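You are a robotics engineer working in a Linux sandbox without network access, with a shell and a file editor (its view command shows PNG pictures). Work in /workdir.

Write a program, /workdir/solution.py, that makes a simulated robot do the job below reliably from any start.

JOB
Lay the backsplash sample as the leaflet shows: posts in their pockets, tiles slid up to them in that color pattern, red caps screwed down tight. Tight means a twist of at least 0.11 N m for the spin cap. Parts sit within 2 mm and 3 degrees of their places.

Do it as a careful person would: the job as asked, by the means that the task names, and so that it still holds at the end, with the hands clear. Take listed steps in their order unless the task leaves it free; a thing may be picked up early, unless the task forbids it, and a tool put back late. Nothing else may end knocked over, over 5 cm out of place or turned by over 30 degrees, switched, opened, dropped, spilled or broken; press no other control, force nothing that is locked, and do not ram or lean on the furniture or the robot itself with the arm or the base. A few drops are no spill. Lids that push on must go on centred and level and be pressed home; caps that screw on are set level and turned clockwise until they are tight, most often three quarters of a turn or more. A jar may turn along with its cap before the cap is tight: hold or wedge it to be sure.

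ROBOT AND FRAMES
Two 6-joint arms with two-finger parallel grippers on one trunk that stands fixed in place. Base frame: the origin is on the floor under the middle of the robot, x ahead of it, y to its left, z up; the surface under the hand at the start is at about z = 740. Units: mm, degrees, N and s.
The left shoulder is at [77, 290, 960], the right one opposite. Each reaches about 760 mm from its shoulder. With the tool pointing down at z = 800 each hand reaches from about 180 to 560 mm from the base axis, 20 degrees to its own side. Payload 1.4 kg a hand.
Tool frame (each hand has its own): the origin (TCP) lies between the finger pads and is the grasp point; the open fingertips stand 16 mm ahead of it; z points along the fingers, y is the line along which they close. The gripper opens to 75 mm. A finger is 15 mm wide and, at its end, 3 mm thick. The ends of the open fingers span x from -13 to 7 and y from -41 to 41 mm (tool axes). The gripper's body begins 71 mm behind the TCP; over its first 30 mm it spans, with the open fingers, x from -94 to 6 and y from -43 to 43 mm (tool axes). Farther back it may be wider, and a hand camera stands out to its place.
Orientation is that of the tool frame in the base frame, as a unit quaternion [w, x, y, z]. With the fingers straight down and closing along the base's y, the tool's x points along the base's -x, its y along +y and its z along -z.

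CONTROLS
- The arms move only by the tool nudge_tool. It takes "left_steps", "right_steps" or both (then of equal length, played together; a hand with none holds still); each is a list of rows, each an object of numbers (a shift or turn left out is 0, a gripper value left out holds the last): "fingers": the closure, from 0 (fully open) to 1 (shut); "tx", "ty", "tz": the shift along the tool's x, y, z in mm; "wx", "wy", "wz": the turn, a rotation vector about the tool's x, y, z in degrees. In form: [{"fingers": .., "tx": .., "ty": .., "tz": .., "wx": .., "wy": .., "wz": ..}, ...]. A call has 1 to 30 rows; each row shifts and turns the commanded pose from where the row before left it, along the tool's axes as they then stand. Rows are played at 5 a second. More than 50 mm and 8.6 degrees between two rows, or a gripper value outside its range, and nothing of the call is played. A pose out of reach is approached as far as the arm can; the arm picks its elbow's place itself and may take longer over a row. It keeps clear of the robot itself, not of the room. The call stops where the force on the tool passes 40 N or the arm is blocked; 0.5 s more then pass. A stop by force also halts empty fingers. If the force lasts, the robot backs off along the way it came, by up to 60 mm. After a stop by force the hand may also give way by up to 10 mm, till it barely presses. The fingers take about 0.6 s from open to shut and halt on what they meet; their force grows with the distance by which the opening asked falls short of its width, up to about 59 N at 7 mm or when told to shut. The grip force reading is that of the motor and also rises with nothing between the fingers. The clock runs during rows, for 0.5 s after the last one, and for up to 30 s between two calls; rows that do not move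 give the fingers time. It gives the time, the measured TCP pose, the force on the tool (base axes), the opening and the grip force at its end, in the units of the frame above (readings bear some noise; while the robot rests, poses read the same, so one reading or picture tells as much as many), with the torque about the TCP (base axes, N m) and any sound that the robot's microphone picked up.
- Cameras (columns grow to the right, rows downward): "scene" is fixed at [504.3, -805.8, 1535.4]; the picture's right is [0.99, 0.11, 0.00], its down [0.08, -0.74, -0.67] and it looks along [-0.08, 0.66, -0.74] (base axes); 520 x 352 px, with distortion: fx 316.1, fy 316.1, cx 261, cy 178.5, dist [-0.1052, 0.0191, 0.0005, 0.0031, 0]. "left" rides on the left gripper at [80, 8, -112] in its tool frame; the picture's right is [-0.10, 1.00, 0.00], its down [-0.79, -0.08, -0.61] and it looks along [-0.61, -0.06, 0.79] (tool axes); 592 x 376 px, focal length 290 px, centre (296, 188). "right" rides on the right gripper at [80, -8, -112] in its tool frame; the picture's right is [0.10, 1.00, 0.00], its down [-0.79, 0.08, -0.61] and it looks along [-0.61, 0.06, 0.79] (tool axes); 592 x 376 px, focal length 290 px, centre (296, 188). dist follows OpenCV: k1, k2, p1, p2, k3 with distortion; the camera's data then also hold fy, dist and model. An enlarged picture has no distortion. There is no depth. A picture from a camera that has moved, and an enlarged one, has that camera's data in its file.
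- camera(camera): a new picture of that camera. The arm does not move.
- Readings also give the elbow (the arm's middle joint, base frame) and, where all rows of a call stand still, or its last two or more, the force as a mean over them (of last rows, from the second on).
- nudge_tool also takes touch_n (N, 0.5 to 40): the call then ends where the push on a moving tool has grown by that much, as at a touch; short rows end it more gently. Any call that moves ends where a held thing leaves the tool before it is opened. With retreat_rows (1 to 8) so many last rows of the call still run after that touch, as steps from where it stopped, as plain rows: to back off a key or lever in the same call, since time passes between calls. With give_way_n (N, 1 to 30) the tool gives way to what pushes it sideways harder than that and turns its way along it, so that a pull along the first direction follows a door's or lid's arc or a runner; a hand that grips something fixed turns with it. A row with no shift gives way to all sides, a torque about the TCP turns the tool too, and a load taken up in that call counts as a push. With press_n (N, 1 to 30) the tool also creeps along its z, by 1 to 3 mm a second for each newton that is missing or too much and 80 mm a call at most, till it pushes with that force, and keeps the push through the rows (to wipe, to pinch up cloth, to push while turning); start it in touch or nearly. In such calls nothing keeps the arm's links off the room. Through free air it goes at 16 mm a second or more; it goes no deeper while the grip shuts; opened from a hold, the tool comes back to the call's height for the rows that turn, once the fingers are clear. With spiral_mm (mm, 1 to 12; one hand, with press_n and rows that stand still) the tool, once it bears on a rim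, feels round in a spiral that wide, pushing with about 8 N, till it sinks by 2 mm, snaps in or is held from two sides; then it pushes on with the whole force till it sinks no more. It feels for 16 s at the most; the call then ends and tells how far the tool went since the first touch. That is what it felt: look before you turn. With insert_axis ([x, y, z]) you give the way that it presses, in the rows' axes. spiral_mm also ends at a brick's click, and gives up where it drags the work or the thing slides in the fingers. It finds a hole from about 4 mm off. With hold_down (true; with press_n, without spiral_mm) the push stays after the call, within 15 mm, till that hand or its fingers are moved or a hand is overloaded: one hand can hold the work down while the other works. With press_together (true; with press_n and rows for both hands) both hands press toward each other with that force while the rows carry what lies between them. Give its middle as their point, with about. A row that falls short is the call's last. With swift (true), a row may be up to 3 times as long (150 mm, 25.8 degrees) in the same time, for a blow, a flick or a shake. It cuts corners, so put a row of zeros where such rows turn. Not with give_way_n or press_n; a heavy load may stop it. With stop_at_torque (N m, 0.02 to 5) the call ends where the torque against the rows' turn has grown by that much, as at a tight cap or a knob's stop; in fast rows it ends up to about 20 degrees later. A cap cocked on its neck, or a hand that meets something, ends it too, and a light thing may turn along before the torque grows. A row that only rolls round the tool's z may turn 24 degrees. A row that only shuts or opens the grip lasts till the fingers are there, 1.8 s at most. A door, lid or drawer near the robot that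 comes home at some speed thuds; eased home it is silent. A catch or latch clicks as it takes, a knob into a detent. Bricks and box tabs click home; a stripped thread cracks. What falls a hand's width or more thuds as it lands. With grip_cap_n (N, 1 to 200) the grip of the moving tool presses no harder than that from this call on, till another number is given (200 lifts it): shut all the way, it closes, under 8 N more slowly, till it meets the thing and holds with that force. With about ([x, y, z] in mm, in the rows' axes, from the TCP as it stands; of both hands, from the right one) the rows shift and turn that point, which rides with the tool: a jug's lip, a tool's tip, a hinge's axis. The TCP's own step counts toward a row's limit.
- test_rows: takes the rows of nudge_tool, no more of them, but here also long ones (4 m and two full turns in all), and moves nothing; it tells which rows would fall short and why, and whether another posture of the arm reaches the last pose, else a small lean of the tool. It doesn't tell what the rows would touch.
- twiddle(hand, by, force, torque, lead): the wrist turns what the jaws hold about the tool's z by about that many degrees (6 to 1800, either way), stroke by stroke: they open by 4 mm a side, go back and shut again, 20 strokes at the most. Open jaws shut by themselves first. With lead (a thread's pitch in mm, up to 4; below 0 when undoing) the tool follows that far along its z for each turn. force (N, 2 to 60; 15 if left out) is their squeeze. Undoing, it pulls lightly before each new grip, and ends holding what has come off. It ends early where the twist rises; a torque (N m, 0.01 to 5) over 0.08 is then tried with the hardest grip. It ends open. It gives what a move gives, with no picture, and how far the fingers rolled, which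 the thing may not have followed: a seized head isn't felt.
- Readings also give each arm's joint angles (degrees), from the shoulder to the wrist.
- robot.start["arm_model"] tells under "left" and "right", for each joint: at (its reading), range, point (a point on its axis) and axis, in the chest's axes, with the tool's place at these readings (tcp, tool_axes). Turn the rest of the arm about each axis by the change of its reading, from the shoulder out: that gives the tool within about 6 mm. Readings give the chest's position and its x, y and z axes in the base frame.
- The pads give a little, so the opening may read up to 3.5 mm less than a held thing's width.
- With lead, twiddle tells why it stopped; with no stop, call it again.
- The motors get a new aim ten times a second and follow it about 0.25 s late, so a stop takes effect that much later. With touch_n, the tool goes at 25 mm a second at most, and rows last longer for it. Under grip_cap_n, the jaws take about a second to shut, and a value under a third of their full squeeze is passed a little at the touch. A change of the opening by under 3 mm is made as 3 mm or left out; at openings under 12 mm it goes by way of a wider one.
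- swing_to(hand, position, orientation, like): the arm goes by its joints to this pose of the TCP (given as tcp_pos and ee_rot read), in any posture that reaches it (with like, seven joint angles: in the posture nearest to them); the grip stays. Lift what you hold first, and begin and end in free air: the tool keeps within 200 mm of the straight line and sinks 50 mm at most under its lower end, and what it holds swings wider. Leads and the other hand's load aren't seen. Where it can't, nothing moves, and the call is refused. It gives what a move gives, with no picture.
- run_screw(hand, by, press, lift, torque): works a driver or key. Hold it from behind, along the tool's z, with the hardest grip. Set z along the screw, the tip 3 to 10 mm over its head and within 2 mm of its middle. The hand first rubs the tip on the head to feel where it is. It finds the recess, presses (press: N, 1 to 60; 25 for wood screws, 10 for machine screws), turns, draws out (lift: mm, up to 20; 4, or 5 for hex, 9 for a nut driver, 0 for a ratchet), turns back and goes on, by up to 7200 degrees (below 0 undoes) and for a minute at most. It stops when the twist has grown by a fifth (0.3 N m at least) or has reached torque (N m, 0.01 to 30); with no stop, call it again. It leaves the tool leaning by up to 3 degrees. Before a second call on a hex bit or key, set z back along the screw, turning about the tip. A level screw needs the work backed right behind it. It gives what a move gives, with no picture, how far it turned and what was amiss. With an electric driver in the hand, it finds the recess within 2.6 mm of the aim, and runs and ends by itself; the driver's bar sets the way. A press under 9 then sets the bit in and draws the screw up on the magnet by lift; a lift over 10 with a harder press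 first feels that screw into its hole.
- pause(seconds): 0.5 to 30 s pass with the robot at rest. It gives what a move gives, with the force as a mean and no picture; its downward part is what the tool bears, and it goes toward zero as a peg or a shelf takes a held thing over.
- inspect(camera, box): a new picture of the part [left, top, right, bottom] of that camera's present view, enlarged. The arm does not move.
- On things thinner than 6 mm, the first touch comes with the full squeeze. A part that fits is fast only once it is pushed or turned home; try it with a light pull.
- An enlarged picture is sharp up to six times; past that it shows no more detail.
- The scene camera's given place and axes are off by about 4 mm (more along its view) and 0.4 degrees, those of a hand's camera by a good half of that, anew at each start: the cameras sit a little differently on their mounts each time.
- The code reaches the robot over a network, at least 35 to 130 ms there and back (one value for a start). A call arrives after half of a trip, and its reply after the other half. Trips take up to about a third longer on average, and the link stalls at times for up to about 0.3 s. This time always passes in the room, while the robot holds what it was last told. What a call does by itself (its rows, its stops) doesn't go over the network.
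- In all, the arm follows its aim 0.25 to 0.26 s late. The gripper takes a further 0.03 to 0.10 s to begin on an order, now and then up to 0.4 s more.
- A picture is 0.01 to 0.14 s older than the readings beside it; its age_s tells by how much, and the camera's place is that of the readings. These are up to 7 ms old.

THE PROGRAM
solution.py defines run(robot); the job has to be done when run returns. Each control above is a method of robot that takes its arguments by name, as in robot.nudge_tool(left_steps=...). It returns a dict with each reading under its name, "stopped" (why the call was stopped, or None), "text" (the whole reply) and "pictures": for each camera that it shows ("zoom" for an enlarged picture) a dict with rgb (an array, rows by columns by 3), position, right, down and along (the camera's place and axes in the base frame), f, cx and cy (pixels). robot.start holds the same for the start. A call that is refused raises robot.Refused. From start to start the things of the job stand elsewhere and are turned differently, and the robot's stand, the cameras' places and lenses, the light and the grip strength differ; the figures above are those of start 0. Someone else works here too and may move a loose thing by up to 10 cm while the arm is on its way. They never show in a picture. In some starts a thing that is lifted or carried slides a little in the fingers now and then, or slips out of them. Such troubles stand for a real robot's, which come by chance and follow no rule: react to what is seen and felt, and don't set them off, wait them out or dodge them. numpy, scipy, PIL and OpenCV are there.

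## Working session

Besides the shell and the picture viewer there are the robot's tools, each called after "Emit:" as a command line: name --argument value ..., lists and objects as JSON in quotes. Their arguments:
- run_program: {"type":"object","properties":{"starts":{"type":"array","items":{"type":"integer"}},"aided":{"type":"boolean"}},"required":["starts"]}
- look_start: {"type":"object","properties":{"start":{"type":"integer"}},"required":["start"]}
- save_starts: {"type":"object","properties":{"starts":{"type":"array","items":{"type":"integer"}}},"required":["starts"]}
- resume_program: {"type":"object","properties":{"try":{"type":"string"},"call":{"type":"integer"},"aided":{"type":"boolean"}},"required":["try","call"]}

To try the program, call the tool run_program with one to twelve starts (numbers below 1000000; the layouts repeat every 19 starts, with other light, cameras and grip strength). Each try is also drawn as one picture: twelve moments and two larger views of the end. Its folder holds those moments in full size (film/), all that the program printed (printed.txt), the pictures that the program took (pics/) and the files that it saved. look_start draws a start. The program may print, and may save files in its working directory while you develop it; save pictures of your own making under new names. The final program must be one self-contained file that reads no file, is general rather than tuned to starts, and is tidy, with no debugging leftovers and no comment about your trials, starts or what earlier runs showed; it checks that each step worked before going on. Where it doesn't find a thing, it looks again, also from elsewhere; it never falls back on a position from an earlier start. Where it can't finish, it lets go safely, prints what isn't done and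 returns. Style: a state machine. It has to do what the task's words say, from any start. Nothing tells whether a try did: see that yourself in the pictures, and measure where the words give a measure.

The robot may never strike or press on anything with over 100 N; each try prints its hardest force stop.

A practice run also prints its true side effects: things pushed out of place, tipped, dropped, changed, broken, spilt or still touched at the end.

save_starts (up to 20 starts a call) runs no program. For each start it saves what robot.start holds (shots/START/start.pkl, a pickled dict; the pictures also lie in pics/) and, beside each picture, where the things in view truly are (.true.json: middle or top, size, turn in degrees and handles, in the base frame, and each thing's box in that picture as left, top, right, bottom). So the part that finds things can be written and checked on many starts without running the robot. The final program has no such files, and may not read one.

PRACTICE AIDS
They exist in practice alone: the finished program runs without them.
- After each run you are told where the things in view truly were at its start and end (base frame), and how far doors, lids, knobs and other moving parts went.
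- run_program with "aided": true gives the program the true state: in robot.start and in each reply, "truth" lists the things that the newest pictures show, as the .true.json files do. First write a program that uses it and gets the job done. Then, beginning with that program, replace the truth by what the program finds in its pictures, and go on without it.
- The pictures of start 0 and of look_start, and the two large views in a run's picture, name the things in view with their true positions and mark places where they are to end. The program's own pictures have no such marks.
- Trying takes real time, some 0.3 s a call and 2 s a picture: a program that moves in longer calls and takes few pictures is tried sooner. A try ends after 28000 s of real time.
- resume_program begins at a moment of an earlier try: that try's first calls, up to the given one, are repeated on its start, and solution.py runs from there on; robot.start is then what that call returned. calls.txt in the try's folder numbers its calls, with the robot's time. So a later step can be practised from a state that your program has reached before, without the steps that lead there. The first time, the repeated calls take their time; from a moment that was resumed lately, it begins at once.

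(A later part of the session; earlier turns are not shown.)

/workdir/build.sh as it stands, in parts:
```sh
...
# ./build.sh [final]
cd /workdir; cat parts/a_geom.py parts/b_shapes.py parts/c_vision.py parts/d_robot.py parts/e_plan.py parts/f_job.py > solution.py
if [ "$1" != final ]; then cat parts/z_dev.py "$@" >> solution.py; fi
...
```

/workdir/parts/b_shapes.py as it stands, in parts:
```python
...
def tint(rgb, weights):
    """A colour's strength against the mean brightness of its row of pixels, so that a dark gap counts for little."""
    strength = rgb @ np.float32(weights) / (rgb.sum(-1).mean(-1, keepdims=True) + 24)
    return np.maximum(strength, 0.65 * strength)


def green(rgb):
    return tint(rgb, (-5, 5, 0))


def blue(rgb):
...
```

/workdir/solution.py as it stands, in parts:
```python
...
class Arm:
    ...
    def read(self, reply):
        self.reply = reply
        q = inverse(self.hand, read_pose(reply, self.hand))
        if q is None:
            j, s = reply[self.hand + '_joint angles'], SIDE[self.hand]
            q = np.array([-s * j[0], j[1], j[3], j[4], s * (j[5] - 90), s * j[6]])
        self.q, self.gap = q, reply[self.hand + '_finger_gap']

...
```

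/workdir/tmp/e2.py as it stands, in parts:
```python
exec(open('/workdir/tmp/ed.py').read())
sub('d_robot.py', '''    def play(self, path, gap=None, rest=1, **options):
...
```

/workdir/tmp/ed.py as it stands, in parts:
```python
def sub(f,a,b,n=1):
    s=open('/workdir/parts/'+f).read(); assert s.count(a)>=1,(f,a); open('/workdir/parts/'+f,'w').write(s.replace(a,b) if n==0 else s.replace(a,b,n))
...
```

```bash
cd /workdir; python3 - <<'E'
exec(open('/workdir/tmp/ed.py').read())
sub('b_shapes.py','''def green(rgb):
    return tint(rgb, (-5, 5, 0))
''','''def green(rgb):
    """Greener than red, and greener than blue too: else the light blue tile would pass for green."""
    return np.minimum(tint(rgb, (-5, 5, 0)), np.maximum(tint(rgb, (0.3, 5.3, -4.7)), 0))
''')
E
./build.sh final; cp solution.py tmp/final_043.py; cat parts/a_geom.py parts/c_vision.py
```

```text
"""Lays the backsplash sample: posts into their pockets, tiles slid up to them, caps screwed down.

Units are mm, degrees, N and s. A pose is a 4 x 4 matrix; unless said otherwise it is in the base frame.
"""
import itertools
from collections import Counter
from dataclasses import dataclass, field
from enum import Enum, auto
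from functools import lru_cache

import cv2
import numpy as np
from scipy.ndimage import gaussian_filter1d
from scipy.spatial import ConvexHull
from scipy.spatial.transform import Rotation

# ---------------------------------------------------------------- geometry

UP = np.array([0., 0., 1.])
DOWN = np.diag([-1., 1., -1.])


def rot(x=0., y=0., z=0.):
    """The matrix of a rotation vector."""
    return cv2.Rodrigues(np.radians([float(x), float(y), float(z)]))[0]


def rotvec(R):
    return Rotation.from_matrix(R).as_rotvec(degrees=True)


def frame(R=None, p=(0., 0., 0.)):
    T = np.eye(4)
    if R is not None:
        T[:3, :3] = R
    T[:3, 3] = p
    return T


def shift(x=0., y=0., z=0.):
    return frame(p=(x, y, z))


def turn(x=0., y=0., z=0.):
    return frame(rot(x, y, z))


def flat(x, y, z, yaw):
    """The pose of a thing that lies level."""
    return frame(rot(z=yaw), (x, y, z))


def about(point, T):
    """The turn T, made about this point."""
    return shift(*point) @ T @ shift(*-np.asarray(point, float))


def inv(T):
    return frame(T[:3, :3].T, -T[:3, :3].T @ T[:3, 3])


def apply(T, points):
    return np.asarray(points, float) @ T[:3, :3].T + T[:3, 3]


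def twist(T):
    """A pose as its shift and rotation vector."""
    return np.r_[T[:3, 3], rotvec(T[:3, :3])]


def untwist(x):
    return frame(rot(*x[3:]), x[:3])


def yaw_of(T):
    return np.degrees(np.arctan2(T[1, 0] - T[0, 1], T[0, 0] + T[1, 1]))


def tilt_of(T):
    return np.degrees(np.arccos(np.clip(T[2, 2], -1, 1)))


def levelled(T, z):
    return flat(T[0, 3], T[1, 3], z, yaw_of(T))


def wrap(angle, period=360.):
    return (angle + period / 2) % period - period / 2


def norm(v):
    return np.linalg.norm(v, axis=-1)


def apart(A, B):
    """The distance between two poses as seen from above."""
    return norm(A[:2, 3] - B[:2, 3])


def along_sight(eye, point, z):
    """The point at this height which lies on the line from an eye through a point."""
    return eye + (point - eye) * (z - eye[2]) / (point[2] - eye[2])


def rectangle(length, width, z, x=0., y=0.):
    return np.array([[x + i * length / 2, y + j * width / 2, z] for i, j in ((-1, -1), (1, -1), (1, 1), (-1, 1))])


def circle(radius, z, count=32):
    a = np.arange(count) * 2 * np.pi / count
    return np.c_[radius * np.cos(a), radius * np.sin(a), np.full(count, float(z))]


def block(length, width, low, high):
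    return np.r_[rectangle(length, width, low), rectangle(length, width, high)]


def drum(radius, low, high):
    return np.r_[circle(radius, low), circle(radius, high)]


# ---------------------------------------------------------------- kinematics

SIDE = {'left': 1, 'right': -1}
UPPER_ARM, FOREARM, WRIST_DROP, HAND = 264., (245., 0., 60.), 74., (44., 0., 166.3)
JOINT_LOW = np.array([-148., -88., 24., -88., -88., -118.])
JOINT_HIGH = np.array([148., 118., 175., 88., 88., 118.])
STAND_EDGE = (145., 0., 853.)
GRIPPER_BALLS = np.array([(x, side * y, z, radius) for side in (-1, 1) for x, y, z, radius in
                          ((-83, 53, -64, 29), (-20, 26, -56, 57), (-4, 27, -8, 39), (82, 0, -129, 34))], float)


def arm_root(hand):
    return np.array([60., 300. * SIDE[hand], 960.])


def forward(hand, q):
    R = rot(z=q[0])
    p = arm_root(hand) + R @ (20., 0., 0.)
    R = R @ rot(y=q[1])
    p = p + R @ (0., 0., UPPER_ARM)
    R = R @ rot(y=q[2] - 90)
    p = p + R @ FOREARM
    R = R @ rot(y=q[3] - 90)
    p = p + R @ (0., 0., -WRIST_DROP)
    R = R @ rot(x=q[4]) @ rot(z=q[5]) @ DOWN
    return frame(R, p + R @ HAND)


def inverse(hand, T):
    """The joint angles for a pose of the tool, or None where it is out of reach."""
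    wrist = T[:3, 3] - T[:3, :3] @ HAND - arm_root(hand)
    swing = np.degrees(np.arctan2(wrist[1], wrist[0]))
    back = rot(z=-swing)
    M = back @ T[:3, :3] @ DOWN
    pitch, side, roll = np.degrees([np.arctan2(M[0, 2], M[2, 2]), np.arcsin(np.clip(-M[1, 2], -1, 1)),
                                    np.arctan2(M[1, 0], M[1, 1])])
    x, _, z = back @ wrist + rot(y=pitch) @ (0., 0., WRIST_DROP) - (20., 0., 0.)
    forearm = np.hypot(FOREARM[0], FOREARM[2])
    cosine = (x * x + z * z - UPPER_ARM ** 2 - forearm ** 2) / (2 * UPPER_ARM * forearm)
    if abs(cosine) > 1:
        return None
    bend = np.arccos(cosine)
    lift = np.degrees(np.arctan2(x, z) - np.arctan2(forearm * np.sin(bend), UPPER_ARM + forearm * np.cos(bend)))
    elbow = np.degrees(bend + np.arctan2(FOREARM[2], FOREARM[0]))
    return np.array([swing, lift, elbow, pitch + 180 - lift - elbow, side, roll])


def room_from_stand(T):
    """How far the gripper at T is from the zone that the robot keeps free round its own stand."""
    x, _, z = np.maximum(apply(T, GRIPPER_BALLS[:, :3]) - STAND_EDGE, 0).T
    return (np.hypot(x, z) - GRIPPER_BALLS[:, 3]).min()


def tool_pose(p, yaw=0., pitch=0., side=0.):
    """Fingers down at p; a pitch below 0 points them away from the camera's side."""
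    return frame(rot(z=yaw) @ DOWN @ rot(y=pitch) @ rot(x=side), p)


# ---------------------------------------------------------------- pictures

def before_lens(solid, near=12.):
    """The corners of that part of a convex solid (in the camera's frame) which lies ahead of the lens."""
    ahead, behind = solid[solid[:, 2] > near], solid[solid[:, 2] <= near, None]
    cuts = ahead + (behind - ahead) * (ahead[:, 2:] - near) / (ahead[:, 2:] - behind[..., 2:])
    return np.r_[ahead, cuts.reshape(-1, 3)]


class View:
    """A picture from a hand's camera, with the readings that go with it."""

    def __init__(self, picture, arm):
        self.rgb = np.asarray(picture['rgb'], np.float32)
        self.f, self.centre = picture['f'], np.array([picture['cx'], picture['cy']])
        self.arm, self.q, self.gap = arm, arm.q.copy(), arm.gap

    @property
    def tool(self):
        return self.arm.true_pose(self.q)

    @property
    def camera(self):
        return self.tool @ self.arm.mount

    def project(self, points):
        """Pixels for points in the camera's frame."""
        return self.centre + self.f * points[..., :2] / np.maximum(points[..., 2:], 5.)

    def sample(self, image, pixels, outside=0):
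        x, y = np.float32(pixels[..., 0] - 0.5), np.float32(pixels[..., 1] - 0.5)
        return cv2.remap(image, x, y, cv2.INTER_LINEAR, borderMode=cv2.BORDER_CONSTANT, borderValue=outside)

    def colours(self, pixels, blur=0.):
        """The colours at these pixels, freed of the camera's colour cast."""
        return self.sample(cv2.GaussianBlur(self.rgb, (0, 0), blur) if blur else self.rgb, pixels) / self.arm.cast

    def shade(self, solids, margin):
        """A mask of the pixels that these solids (in the camera's frame) hide, grown by a margin in mm."""
        mask = np.zeros(self.rgb.shape[:2], np.uint8)
        for solid in map(before_lens, solids):
            if len(solid):
                hull = cv2.convexHull(np.int32(self.project(solid)))
                cv2.fillConvexPoly(mask, hull, 255)
                cv2.polylines(mask, [hull], True, 255, int(np.clip(2 * margin * self.f / solid[:, 2].max(), 1, 80)))
        return mask

    def hidden(self, solids=(), margin=1.5):
        """A mask of what the gripper, the robot's stand and these solids (in the base frame) hide."""
        from_tool, from_base = inv(self.arm.mount), inv(self.camera)
        return self.shade([apply(from_tool, s) for s in gripper_solids(self.gap)]
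                          + [apply(from_base, s) for s in (*solids, *STAND_SOLIDS)], margin)


def trace(contour, T, view, spacing):
    """Points along a contour, as seen with the thing at T in the camera's frame, and their outward normals."""
    ring = contour.vertices
    if contour.form == 'solid':
        ring = ring[cv2.convexHull(np.float32(view.project(apply(T, ring))), clockwise=True, returnPoints=False).ravel()]
    if contour.form in ('solid', 'face'):
        ring = np.r_[ring, ring[:1]]
    sides = np.diff(ring, axis=0)
    lengths = norm(sides)
    ends = np.cumsum(lengths)
    along = np.arange(spacing / 2, ends[-1], spacing * (2 if ends[-1] > 600 else 1))
    index = np.searchsorted(ends, along)
    left = ends[index] - along
    keep = (lengths[index] < 10) | (np.minimum(left, lengths[index] - left) > 1.5)
    index, left = index[keep], left[keep]
    tangents = sides[index] / lengths[index, None]
    points = ring[index + 1] - tangents * left[:, None]
    step = view.project(apply(T, points + 0.1 * tangents)) - view.project(apply(T, points))
    return points, np.c_[-step[:, 1], step[:, 0]] / (norm(step)[:, None] + 1e-9)


def in_view(face):
    """Whether a face, given in the camera's frame, is turned toward the camera."""
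    normal, middle = np.cross(face[1] - face[0], face[2] - face[1]), face.mean(0)
    return normal @ middle < -0.12 * norm(normal) * norm(middle)


def match(shape, T, view, mask, reach):
    """Searches across each contour, within reach (mm). Gives points, normals, found pixels and strengths."""
    rows = []
    for contour in shape.contours:
        if contour.form == 'face' and not in_view(apply(T, contour.vertices)):
            continue
        points, normals = trace(contour, T, view, shape.spacing)
        seen = apply(T, points)
        pixels = view.project(seen)
        covers = [c.vertices for c in shape.contours if c.form == 'solid' and c is not contour]
        covers = covers if contour.form == 'solid' else shape.solids[1:] if contour.wall else []
        blind = mask | view.shade([apply(T, c) for c in covers], 1.) if covers else mask
        free = (view.sample(blind, pixels[None], 255)[0] == 0) & (seen[:, 2] > 30) if len(points) else []
        if not np.any(free):
            continue
        points, normals, seen, pixels = points[free], normals[free], seen[free], pixels[free]
        scale = view.f / np.median(seen[:, 2])
        blur = max(0.7, 0.3 * scale)
        pad = 3 * blur + scale * (4 if contour.form == 'ridge' else contour.wall)
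        offsets = np.arange(-np.ceil(reach * scale + pad), np.ceil(reach * scale + pad) + 0.1, 0.5)
        rays = pixels[:, None] + offsets[:, None] * normals[:, None]
        rgb = view.colours(rays)
        tone = contour.tone(rgb)
        blocked = view.sample(blind, rays, 255) > 0
        if contour.form == 'ridge':
            width = max(1.6 * scale, 1.)
            score = 2.5 * (gaussian_filter1d(tone, 1.5 * width, axis=1) - gaussian_filter1d(tone, 4 * width, axis=1))
        else:
            score = -5 * blur * gaussian_filter1d(tone, 2 * blur, axis=1, order=1)
        if contour.tone is pale:  # In the shade, a white thing can be darker than what lies behind it.
            step = gaussian_filter1d(rgb / (rgb.mean((1, 2), keepdims=True) + 25), 2 * blur, axis=1, order=1)
            score = np.maximum(score, 1.2 * blur * norm(step))
        score[cv2.dilate(np.uint8(blocked), np.ones((1, 2 * int(2 * blur) + 1))) > 0] = 0
        if contour.wall:
            drop = ((view.project(apply(T, points - contour.wall * UP)) - pixels) * normals).sum(1)
            lower = np.minimum(np.arange(len(offsets)) + np.int32(2 * np.maximum(drop, 0))[:, None], len(offsets) - 1)
            score = np.sqrt(np.maximum(score, 0) + 0.003)
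            score = (0.6 * score + 0.4 * np.take_along_axis(score, lower, 1)) ** 2
        near = np.exp(-0.5 * (offsets / (reach * scale)) ** 2) * (abs(offsets) <= 1.2 * reach * scale + 1)
        peak = np.pad((score[:, 1:-1] >= score[:, :-2]) & (score[:, 1:-1] > score[:, 2:]), ((0, 0), (1, 1)))
        best = np.clip((score * near * peak).argmax(1), 1, len(offsets) - 2)
        a, b, c = (score[np.arange(len(best)), best + k] for k in (-1, 0, 1))
        found = offsets[best] + 0.25 * np.clip((a - c) / np.minimum(a - 2 * b + c, -1e-9), -1, 1)
        strength = np.clip(b / 0.12, 0, 1) * (b > 0.04) * (near[best] > 0)
        rows.append(np.c_[points, normals, pixels + found[:, None] * normals, strength])
    return np.concatenate(rows) if rows else np.zeros((0, 8))


@dataclass
class Fit:
    """A measured pose. Support is the share of the contour in sight that agrees with it, length that part in mm."""
    pose: np.ndarray
    support: float
    length: float
    information: np.ndarray
    surprise: float = 0.

    def good(self, support=0.6, length=40.):
        return self.support >= support and self.length >= length

    @property
    def merit(self):
        return self.length * (self.support - 0.012 * self.surprise ** 2)


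def is_hollow(view, T):
    """Whether the foot of a post at T (in the camera's frame) is darker than what lies round it, like a pocket."""
    ring = circle(1., 0., 24)
    ring /= abs(ring).max(1, keepdims=True)
    rings = np.array([ring * (FOOT[0] / 2 + d, FOOT[1] / 2 + d, 0) + FOOT_HEIGHT * UP for d in (-4, 7)])
    inside, outside = view.colours(view.project(apply(T, rings)))[..., 2] + 10
    return np.median(inside / outside) < 0.8


def fit(shape, view, guess, spread, reaches, mask):
    """Moves a shape from the guess, which is good to this spread in its own axes, onto its edges in a picture."""
    from_base, prior = inv(view.camera), np.diag(1 / np.square(np.asarray(spread, float)))
    pose = guess
    for reach in reaches:
        points, normals, pixels, strength = np.hsplit(match(shape, from_base @ pose, view, mask, reach), (3, 5, 7))
        if len(points) < 6:
            return Fit(guess, 0., 0., prior)
        for slack in (0.5, 0.3, 0.2, 0.15):
            T = from_base @ pose
            seen = apply(T, points)
            depth = seen[:, 2]
            miss = ((view.project(seen) - pixels) * normals).sum(1) * depth / view.f
            pull = np.c_[normals, -(normals * seen[:, :2]).sum(1) / depth] @ T[:3, :3]
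            J = np.c_[pull, np.radians(np.cross(points, pull))]
            noise = np.hypot(0.25, 0.6 * depth / view.f)
            weight = strength[:, 0] / noise ** 2 / 2 / (1 + (miss / np.maximum(slack * reach, 0.7 * noise)) ** 2)
            information = prior + J.T @ (J * weight[:, None])
            gradient = prior @ twist(inv(guess) @ pose) + J.T @ (miss * weight)
            pose = pose @ untwist(-np.linalg.solve(information, gradient))
    if shape is SHAPES['post'] and is_hollow(view, from_base @ pose):
        return Fit(guess, 0., 0., prior)
    agree, off = (strength[:, 0] > 0) & (abs(miss) < 1.5 * noise), twist(inv(guess) @ pose)
    return Fit(pose, agree.mean(), agree.sum() * shape.spacing, information, np.sqrt(off @ prior @ off))


# ---------------------------------------------------------------- finding things

WORK_AREA = ((130., 760.), (-790., 560.))


class Plan:
    """A picture laid out flat at a height, as seen from above: rows run along y, columns along x."""

    def __init__(self, view, z, step=1., radius=430.):
        self.step, self.z, self.eye = step, z, view.camera[:3, 3]
        axes = [np.arange(max(low, c - radius), max(min(high, c + radius), low + 9), step)
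                for (low, high), c in zip(WORK_AREA, self.eye)]
        self.origin = np.array([axes[0][0], axes[1][0]])
        x, y = np.meshgrid(*axes)
        seen = apply(inv(view.camera), np.dstack([x, y, np.full(x.shape, z)]))
        pixels = view.project(seen)
        self.rgb = view.colours(pixels, 0.6)
        self.valid = (view.sample(view.hidden(), pixels, 255) == 0) & (seen[..., 2] > 30)
        self.valid[[0, -1]] = self.valid[:, [0, -1]] = False
        self.rim = cv2.dilate(np.uint8(~self.valid), np.ones((5, 5))) > 0

    def blobs(self, mask, opening):
        """Rectangles round the patches of a mask: pose, length, width, fill, and the share of outline cut off."""
        kernel = cv2.getStructuringElement(cv2.MORPH_ELLIPSE, (opening, opening))
        mask = cv2.morphologyEx(np.uint8(mask & self.valid), cv2.MORPH_OPEN, kernel)
        for outline in cv2.findContours(mask, cv2.RETR_EXTERNAL, cv2.CHAIN_APPROX_NONE)[0]:
            if 60 < len(outline) < 600:
                centre, (a, b), angle = cv2.minAreaRect(outline)
                pose = flat(*(self.origin + self.step * np.array(centre)), self.z, angle + 90 * (b > a))
                cut = self.rim[outline[:, 0, 1], outline[:, 0, 0]].mean()
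                yield pose, max(a, b) * self.step, min(a, b) * self.step, cv2.contourArea(outline) / (a * b + 1), cut

    def masks(self, kind):
        rgb = self.rgb
        if kind == 'cap':
            return [(share(rgb, (1, -2, 1)) > level) & (rgb[..., 0] > 1.6 * rgb[..., 2]) for level in (0.19, 0.25)]
        if 'green' in kind:
            tint = np.minimum(share(rgb, (-1, 1, 0)), share(rgb, (0, 1, -1)) + 0.01)
            return [tint > level for level in (0.012, 0.03, 0.06)]
        if 'blue' in kind:
            tint = np.minimum(share(rgb, (-0.5, 0, 0.5)), share(rgb, (0, -1, 1)))
            return [tint > level for level in (0.02, 0.05, 0.09)]
        warmth = share(rgb, (1, 0, -1))
        plain = (share(rgb, (-1, 1, 0)) < 0.035) & (warmth > -0.08)
        return [plain & (warmth < limit) & (rgb[..., 2] > level)
                for limit, levels in ((0.1, (45, 70, 95, 120, 145, 165, 185, 200, 215)), (0.06, (45, 95)), (0.03, (45, 95)))
                for level in levels]

    def guesses(self, kind):
        """Rough poses of the patches that have a thing's colour and size."""
        length, width = sorted(SHAPES[kind].size, reverse=True)
        found = []
        for mask in self.masks(kind):
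            for pose, a, b, fill, cut in self.blobs(mask, 13 if kind == 'post' else 7):
                if kind == 'cap':
                    fits = 27 < b < 52 and a < 85 and fill > 0.6
                elif kind == 'post':
                    fits = 22 < b < 48 and 30 < a < 62 and fill > 0.7
                else:
                    fits = 0.85 < a / length < 1.2 and 0.8 < b / width < 1.3 and fill > 0.62
                if fits and cut < 0.3:
                    found.append((cut - fill + abs(a / length - 1) + abs(b / width - 1), pose))
        kept = []
        for _, pose in sorted(found, key=lambda f: f[0]):
            if all(apart(pose, other) > 15 for other in kept):
                kept.append(pose)
        return kept


def board_guesses(view):
    """Rough poses of the board, from the pattern of its yellow ribs on grey."""
    plan = Plan(view, BOARD_TOP + 2, 1.5)
    tone = np.float32(yellow(plan.rgb))
    around = cv2.morphologyEx(tone, cv2.MORPH_OPEN, np.ones((7, 7)))
    ribs = np.float32((tone - around > 0.15) & (cv2.dilate(around, np.ones((7, 7))) < 0.25) & ~plan.rim)
    if ribs.sum() < 60:
        return []
    grey = np.float32(((abs(around) < 0.25) - 1.) * plan.valid)
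    small = [cv2.resize(image, None, fx=1 / 3, fy=1 / 3, interpolation=cv2.INTER_AREA) for image in (ribs, grey)]
    step, half = 4.5, 48
    near = cv2.GaussianBlur(small[0], (0, 0), 1.)
    best = []
    for yaw in range(0, 360, 4):
        lines, area = np.zeros((2, 2 * half + 1, 2 * half + 1), np.float32)
        spot = lambda points: np.int32(np.round(apply(turn(z=yaw), points)[:, :2] / step + half))
        cv2.polylines(lines, [spot(c.vertices) for c in SHAPES['board'].contours if c.form == 'ridge'], False, 1)
        cv2.fillConvexPoly(area, spot(rectangle(350, 180, 0)), 1)
        score = (cv2.filter2D(near, -1, lines, borderType=cv2.BORDER_CONSTANT)
                 + 0.015 * cv2.filter2D(small[1], -1, area, borderType=cv2.BORDER_CONSTANT))
        _, top, _, place = cv2.minMaxLoc(score)
        best.append((top, flat(*(plan.origin + step * np.array(place) + 1.5), BOARD_TOP, yaw)))
    top, pose = max(best, key=lambda b: b[0])
    return [pose, pose @ turn(z=180)] if top > 3 else []


def find_board(view, laid, before):
    """The board in one picture, or None. Once things are laid on it, it is taken to face the way it did before."""
    guesses = [guess for guess in board_guesses(view) if not laid or abs(wrap(yaw_of(guess) - yaw_of(before))) < 90]
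    fits = [fit(SHAPES['board'], view, guess, (15, 15, 12, 4, 4, 4), (14, 10, 6, 3, 2),
                view.hidden([apply(guess, solid) for solid in laid])) for guess in guesses]
    fits.sort(key=lambda f: -f.support)
    if fits and (fits[0].good(0.9, 340) if laid else fits[0].good(0.7, 450) and fits[0].support > fits[1].support + 0.04):
        return fits[0]
    return None


def refine(kind, view, rough, height):
    """Fits a loose thing near a rough pose, on a ground of about this height.

    A tile may lean on an edge, and a cap may lie on its side or stand on its head.
    """
    shape, pose, mask = SHAPES[kind], levelled(rough, height), view.hidden()
    if kind.endswith('tile'):
        level, leaning = (fit(shape, view, pose, (10, 10, 6, tilt, tilt, 8), (8, 4, 2, 1.5), mask) for tilt in (2.25, 8))
        return leaning if leaning.support > max(level.support + 0.06, 0.93) else level

    def best(starts, weight):
        fits = [fit(shape, view, start, spread, (8, 6, 4, 2.5, 1.5, 1), mask) for start, spread in starts]
        return max(fits, key=lambda f: f.support - weight * f.surprise ** 2)

    def tipped(yaw, tilt):
        return pose @ about(CAP_HEIGHT / 2 * UP, turn(z=yaw) @ turn(y=tilt))

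    yaws = (90, 0) if kind == 'post' else (0,)
    upright = best([(pose @ turn(z=yaw), (10, 10, 6, 10, 10, 20)) for yaw in yaws], 0.04)
    if kind == 'post' or upright.support > 0.9:
        return upright
    leaning = best([(tipped(yaw, 18), (10, 10, 8, 10, 10, 20)) for yaw in range(0, 360, 60)], 0.015)
    toppled = best([(tipped(yaw, ON_SIDE), (8, 10, 10, 20, 12, 5)) for yaw in range(0, 360, 40)]
                   + [(tipped(0, 180), (10, 10, 8, 8, 8, 5))], 0.015)
    return max((upright, 0.), (leaning, 0.04), (toppled, 0.12), key=lambda pair: pair[0].support - pair[1])[0]


def find_parts(view, kinds, board):
    """The loose things of these kinds that a picture shows, as pairs of kind and fit."""
    found, plans, eye = [], {}, view.camera[:3, 3]
    for kind in kinds:
        ground, level = {'post': (744., 747.), 'cap': (744., 757.)}.get(kind, (BOARD_TOP, BOARD_TOP + 7))
        if level not in plans:
            plans[level] = Plan(view, level)
        for rough in plans[level].guesses(kind):
            higher = along_sight(eye, rough[:3, 3], BOARD_TOP + 4 + level - ground)
            if kind == 'cap' and np.all(abs(apply(inv(board), higher)[:2]) < np.array(BOARD_SIZE) / 2):
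                result = refine(kind, view, frame(p=higher), BOARD_TOP + 4)
            else:
                result = refine(kind, view, rough, ground)
            if result.good(0.6, 0.9 * sum(SHAPES[kind].size)) and result.surprise < 4:
                found.append((kind, result))
    return found
```

```bash
cd /workdir; cat parts/d_robot.py
```

```text
# ---------------------------------------------------------------- the robot

FULL_GAP = 75.
ROW_SHIFT, ROW_TURN, MAX_ROWS = 48., 8.3, 30
FRICTION = np.array([0.2, 0.85, 0.45, 0.25, 0.33, 0.28])
MID_POSTURE = np.array([0., 35., 90., 50., 0., 0.])


class Setback(Exception):
    """A step did not go as planned."""


def read_pose(reply, hand):
    w, x, y, z = reply[hand + '_ee_rot']
    return frame(Rotation.from_quat([x, y, z, w]).as_matrix(), reply[hand + '_tcp_pos'])


def camera_pose(picture):
    U, _, V = np.linalg.svd(np.array([picture['right'], picture['down'], picture['along']]).T)
    return frame(U @ V, picture['position'])


def joint_error(q, terms):
    """How far the joints truly stand from their readings: an offset and a slope for each, and the wrist's sag."""
    error = terms[:6] + terms[6:12] * np.radians(q - MID_POSTURE)
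    error[3] += terms[12] * np.radians(q[1] + q[2] + q[3] - 180)
    return error


class Calibration:
    """A Kalman filter over both arms' joint errors and the board's place, fed with pictures of the board."""
    TERMS = {'left': slice(0, 13), 'right': slice(13, 26)}
    VIEW_NOISE = np.diag([0.8, 0.8, 0.8, 0.25, 0.25, 0.2]) ** 2

    def __init__(self):
        mean = np.r_[np.zeros(6), -0.5, -0.5, -0.5, 0., -2., 0., -1.5]
        spread = np.r_[1., 1.5, 1.5, 2., 2., 2.5, np.full(7, 0.8)]
        self.state = np.r_[mean, mean, np.zeros(3)]
        self.covariance = np.diag(np.r_[spread, spread, np.zeros(3)] ** 2)
        self.knows_board = False

    @property
    def board(self):
        return flat(*self.state[26:28], BOARD_TOP, self.state[28])

    def update(self, view, result):
        """Takes in a picture of the whole board, and takes the board's place from it alone if it has moved."""
        moved = apart(result.pose, self.board) > 40 or abs(wrap(yaw_of(result.pose) - self.state[28])) > 12
        if not self.knows_board or moved or not self.correct(view, result, 60):
            self.state[26:] = *result.pose[:2, 3], yaw_of(result.pose)
            self.covariance[26:] = self.covariance[:, 26:] = 0
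            self.covariance[26:, 26:] = np.diag([50., 50., 10.]) ** 2
            self.knows_board = self.correct(view, result, np.inf)

    def correct(self, view, result, gate):
        """Takes in a picture of some of the board, unless it is too far from what is known. Tells whether it did."""
        seen = inv(view.tool) @ result.pose

        def miss(x):
            tool = forward(view.arm.hand, view.q + joint_error(view.q, x[self.TERMS[view.arm.hand]]))
            return twist(inv(flat(*x[26:28], BOARD_TOP, x[28])) @ tool @ seen)

        P = self.covariance + np.diag(np.r_[np.zeros(26), 0.3, 0.3, 0.1] ** 2)
        x = self.state
        for _ in range(3):
            r = miss(x)
            H = np.array([(miss(x + 0.01 * e) - r) / 0.01 for e in np.eye(len(x))]).T
            S = H @ P @ H.T + np.linalg.inv(result.information) + self.VIEW_NOISE
            innovation = -r - H @ (self.state - x)
            gain = P @ H.T @ np.linalg.inv(S)
            x = self.state + gain @ innovation
        if innovation @ np.linalg.solve(S, innovation) > gate:
            return False
        self.state, self.covariance = x, P - gain @ S @ gain.T
        return True


def rows_between(A, B):
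    """The rows of nudge_tool that lead straight from one commanded pose to another."""
    way, spin = B[:3, 3] - A[:3, 3], rotvec(A[:3, :3].T @ B[:3, :3])
    count = int(max(1, np.ceil(norm(way) / ROW_SHIFT), np.ceil(norm(spin) / ROW_TURN)))
    poses = [frame(A[:3, :3] @ rot(*spin * s), A[:3, 3] + way * s) for s in np.linspace(0, 1, count + 1)]
    return [dict(zip(('tx', 'ty', 'tz', 'wx', 'wy', 'wz'), map(float, twist(inv(P) @ Q))))
            for P, Q in zip(poses, poses[1:])]


class Arm:
    """One arm. Poses given to it and taken from it are true ones, as far as the calibration knows."""

    def __init__(self, robot, hand, calibration):
        self.robot, self.hand, self.calibration = robot, hand, calibration
        self.read(robot.start)
        self.aim, self.bias = read_pose(robot.start, hand), np.zeros(6)
        self.mount = inv(self.aim) @ camera_pose(robot.start['pictures'][hand])
        self.first_view = View(robot.start['pictures'][hand], self)
        self.mount_known, self.blind, self.caution = False, {}, 0.
        self.cast, self.greys = np.ones(3, np.float32), []

    def read(self, reply):
        self.reply = reply
        q = inverse(self.hand, read_pose(reply, self.hand))
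        if q is None:
            j, s = reply[self.hand + '_joint angles'], SIDE[self.hand]
            q = np.array([-s * j[0], j[1], j[3], j[4], s * (j[5] - 90), s * j[6]])
        self.q, self.gap = q, reply[self.hand + '_finger_gap']

    def error(self, q):
        return joint_error(q, self.calibration.state[Calibration.TERMS[self.hand]])

    def true_pose(self, q):
        return forward(self.hand, q + self.error(q))

    @property
    def pose(self):
        return self.true_pose(self.q)

    def joints_for(self, T, margin=0.):
        """The joint readings at which the tool is truly at T, or None where they pass the joints' ranges."""
        q = inverse(self.hand, T)
        if q is None:
            return None
        q = q - self.error(q - self.error(q))
        return q if np.all(q > JOINT_LOW + margin) and np.all(q < JOINT_HIGH - margin) else None

    def needed(self, T):
        """The joint readings for T or, just beyond the reach, for T leaning a little toward the shoulder."""
        axis = np.cross(UP, arm_root(self.hand) - T[:3, 3])
        for lean in np.arange(0, 4.1, 0.5):
            q = self.joints_for(about(T[:3, 3], turn(*lean * axis / norm(axis))) @ T)
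            if q is not None:
                return q
        raise Setback(f'a pose is out of the {self.hand} arm\'s reach')

    def raised(self, T, z):
        """T brought up to this height, and drawn toward the shoulder if the reach asks for it."""
        inward = arm_root(self.hand) - T[:3, 3]
        inward[2] = 0
        for pull in range(0, 120, 4):
            higher = shift(*(UP * max(z - T[2, 3], 0) + inward * pull / norm(inward))) @ T
            if self.joints_for(higher) is not None:
                return higher
        raise Setback(f'the {self.hand} arm finds no way up')

    def camera_room(self, T):
        """How far the camera is, with the tool at T, from the zone that the robot keeps free round the shoulder."""
        return apart(T @ self.mount, frame(p=arm_root(self.hand))) - 90

    def past_shoulder(self, T):
        """T moved outward if the camera would meet the shoulder."""
        outward = (T[:3, 3] - arm_root(self.hand)) * (1, 1, 0)
        return shift(*outward / norm(outward) * max(6 - self.camera_room(T), 0)) @ T

    # -- moving

    def play(self, path, gap=None, wait=0, rest=1, **options):
        """Commands these joint angles in turn, with the fingers at this gap and rows of standstill before and after."""
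        rows = [{'tx': 0.}] * wait
        for q in path:
            goal = forward(self.hand, q)
            rows += rows_between(self.aim, goal)
            self.aim = goal
        rows += [{'tx': 0.}] * rest
        if gap is not None:
            rows[0] = dict(rows[0], fingers=float(np.clip(1 - gap / FULL_GAP, 0, 1)))
        for first in range(0, len(rows), MAX_ROWS):
            self.read(self.robot.nudge_tool(**{self.hand + '_steps': rows[first:first + MAX_ROWS]}, **options))
            here = read_pose(self.reply, self.hand)
            if self.reply['stopped']:
                self.aim = here
                raise Setback(f'the {self.hand} arm was stopped: {self.reply["stopped"]}')
            if 'out of reach' in self.reply['text'] and norm(here[:3, 3] - self.aim[:3, 3]) > 15:
                self.aim, self.caution = here, self.caution + 5
                raise Setback(f'the {self.hand} arm fell short of its way')

    def settle(self):
        """Gives the present aim as an absolute command, since the sum of many small steps drifts."""
        x, y, z, w = Rotation.from_matrix(self.aim[:3, :3]).as_quat().tolist()
        try:
            self.read(self.robot.swing_to(hand=self.hand, position=self.aim[:3, 3].tolist(), orientation=[w, x, y, z],
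                                          like=list(self.reply[self.hand + '_joint angles'])))
        except self.robot.Refused:
            return
        self.bias = np.zeros(6)

    def lead(self, way):
        """How far ahead the command has to lie for the joints to go this way against their friction."""
        return self.bias + FRICTION * np.sign(way) * (abs(way) > np.array([0.04, 0.04, 0.04, 0.1, 0.1, 0.1]))

    def glide(self, poses, step=15., gap=None):
        """Goes through these poses on straight lines, so many mm a row."""
        path, here, q = [], self.pose, self.q
        for goal in poses:
            change = twist(inv(here) @ goal)
            count = int(max(1, np.ceil(norm(change[:3]) / step), np.ceil(norm(change[3:]) / min(step / 3, 7.6))))
            for s in np.arange(1, count + 1) / count:
                before, q = q, self.needed(here @ untwist(s * change))
                path.append(q + self.lead(q - before))
            here = goal
        self.play(path, gap)

    def miss(self, T, point=(0., 0., 10.)):
        """How far the fingertips are from where T puts them, and the turn that is left, in base axes."""
        here = self.pose
        return np.r_[apply(T, point) - apply(here, point), rotvec(T[:3, :3] @ here[:3, :3].T)]

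    def reach(self, T, tolerance=1., step=15.):
        """Goes to T. While the tool stays off it, the command leans further and the tolerance widens."""
        for allowed in tolerance + 0.5 * np.arange(6):
            self.glide([T], step)
            miss = self.miss(T)
            if norm(miss[:3]) < allowed and norm(miss[3:]) < 0.6 * allowed:
                return
            self.bias = self.bias + 0.3 * min(1, 4 / norm(miss)) * (self.needed(T) - self.q)
        if norm(miss[:3]) > tolerance + 5:
            raise Setback(f'the {self.hand} hand stays {norm(miss[:3]):.0f} mm from its aim')

    def travel(self, T, height, gap=None):
        """Goes up to this height, across by the joints, and down to T. A gap is given only with empty fingers."""
        self.bias = np.zeros(6)
        ends = [self.needed(self.raised(pose, height)) for pose in (self.pose, T)]
        way = twist(inv(self.true_pose(ends[0])) @ self.true_pose(ends[1]))
        rows = max(norm(way[:3]) / 40, abs(ends[1] - ends[0]).max() / 7)
        count = int(np.ceil(rows)) + 1
        ease = lambda s: s - 0.5 * np.sin(2 * np.pi * s) / (2 * np.pi) * min(1, 4 / count)
        poses = [self.true_pose(ends[0] + ease(k / count) * (ends[1] - ends[0])) for k in range(count + 1)]
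        poses = [self.raised(self.past_shoulder(pose), height) for pose in poses]
        path, q = [], self.q
        up, down = poses[0][2, 3] - self.pose[2, 3], poses[-1][2, 3] - T[2, 3]
        rise = [self.raised(self.pose, z) for z in np.arange(self.pose[2, 3] + 15, poses[0][2, 3], 25)]
        sink = [self.raised(T, z) for z in np.arange(T[2, 3], poses[-1][2, 3] - 1, 25)[::-1]]
        for pose in rise + poses[:1] * int(up > 1) + poses + sink + [T] * int(down <= 1):
            before, q = q, self.needed(pose)
            path.append(q + self.lead(q - before))
        self.play(path, gap, **({} if gap is None else {'grip_cap_n': 200.}))
        self.settle()

    def rise(self, z, gap=None):
        """Goes straight up to this height."""
        here = self.pose
        if z > here[2, 3] + 1:
            self.glide([self.raised(here, level) for level in np.linspace(here[2, 3], z, 4)[1:]], 15, gap)

    def grip(self, force, toward=None):
        """Shuts the fingers. With a pose given, the hand bears toward it as soon as they hold."""
        goals = [] if toward is None else [self.needed(toward)]
        self.play([q + self.lead(q - self.q) for q in goals], 0., wait=1, rest=4, grip_cap_n=float(force))

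    def release(self, gap):
        """Takes the push off what the fingers hold, and opens them."""
        self.play([self.q])
        self.play([], gap, rest=2)

    # -- seeing

    def look(self):
        return View(self.robot.camera(camera=self.hand)['pictures'][self.hand], self)

    def zoom(self, points, margin=5.):
        """An enlarged picture that holds these points."""
        size = np.array(self.first_view.rgb.shape[1::-1], float)
        seen = apply(inv(self.pose @ self.mount), points)
        pixels = np.clip(self.first_view.project(seen), 0, size)
        extent = np.ptp(pixels, axis=0) + 2 * margin * self.first_view.f / max(seen[:, 2].mean(), 30)
        half = size / 2 * np.clip((extent / size).max(), 0.18, 0.95)
        middle = np.clip((pixels.min(0) + pixels.max(0)) / 2, half, size - half)
        box = [int(round(v)) for v in (*(middle - half), *(middle + half))]
        return View(self.robot.inspect(camera=self.hand, box=box)['pictures']['zoom'], self)

    def in_sight(self, T, gap, points):
        """Which of these points the camera would see with the tool at T."""
        view = self.first_view
        if gap not in self.blind:
            self.blind[gap] = view.shade([apply(inv(self.mount), solid) for solid in gripper_solids(gap)], 3.)
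        return view.sample(self.blind[gap], view.project(apply(inv(T @ self.mount), points))[None], 255)[0] == 0

    def find_cast(self, view, board, solids):
        """Learns the camera's colour cast from what a picture shows of the board's grey face, round these solids."""
        face = np.array([(x, y, 0.) for x in range(-160, 161, 10) for y in range(-70, 81, 10)])
        pixels = view.project(apply(inv(view.camera) @ board, face))[None]
        greys = view.sample(view.rgb, pixels)[view.sample(view.hidden(solids, 8.), pixels, 255) == 0] + 1
        self.greys += list(greys / greys[:, 1:2])
        if len(self.greys) > 60:
            self.cast = np.float32(np.clip(np.median(self.greys, axis=0) / BOARD_GREY, 0.8, 1.25))

    def find_mount(self, view):
        """Finds how the camera sits on the hand, from the outline of the open fingers."""
        result = fit(finger_shape(view.gap), view, view.tool, (2.5, 2.5, 2.5, 0.25, 0.25, 0.25), (7, 4, 2, 1),
                     view.shade([], 0.))
        if result.good(0.75, 150):
            self.mount, self.mount_known = inv(result.pose) @ view.camera, True
```

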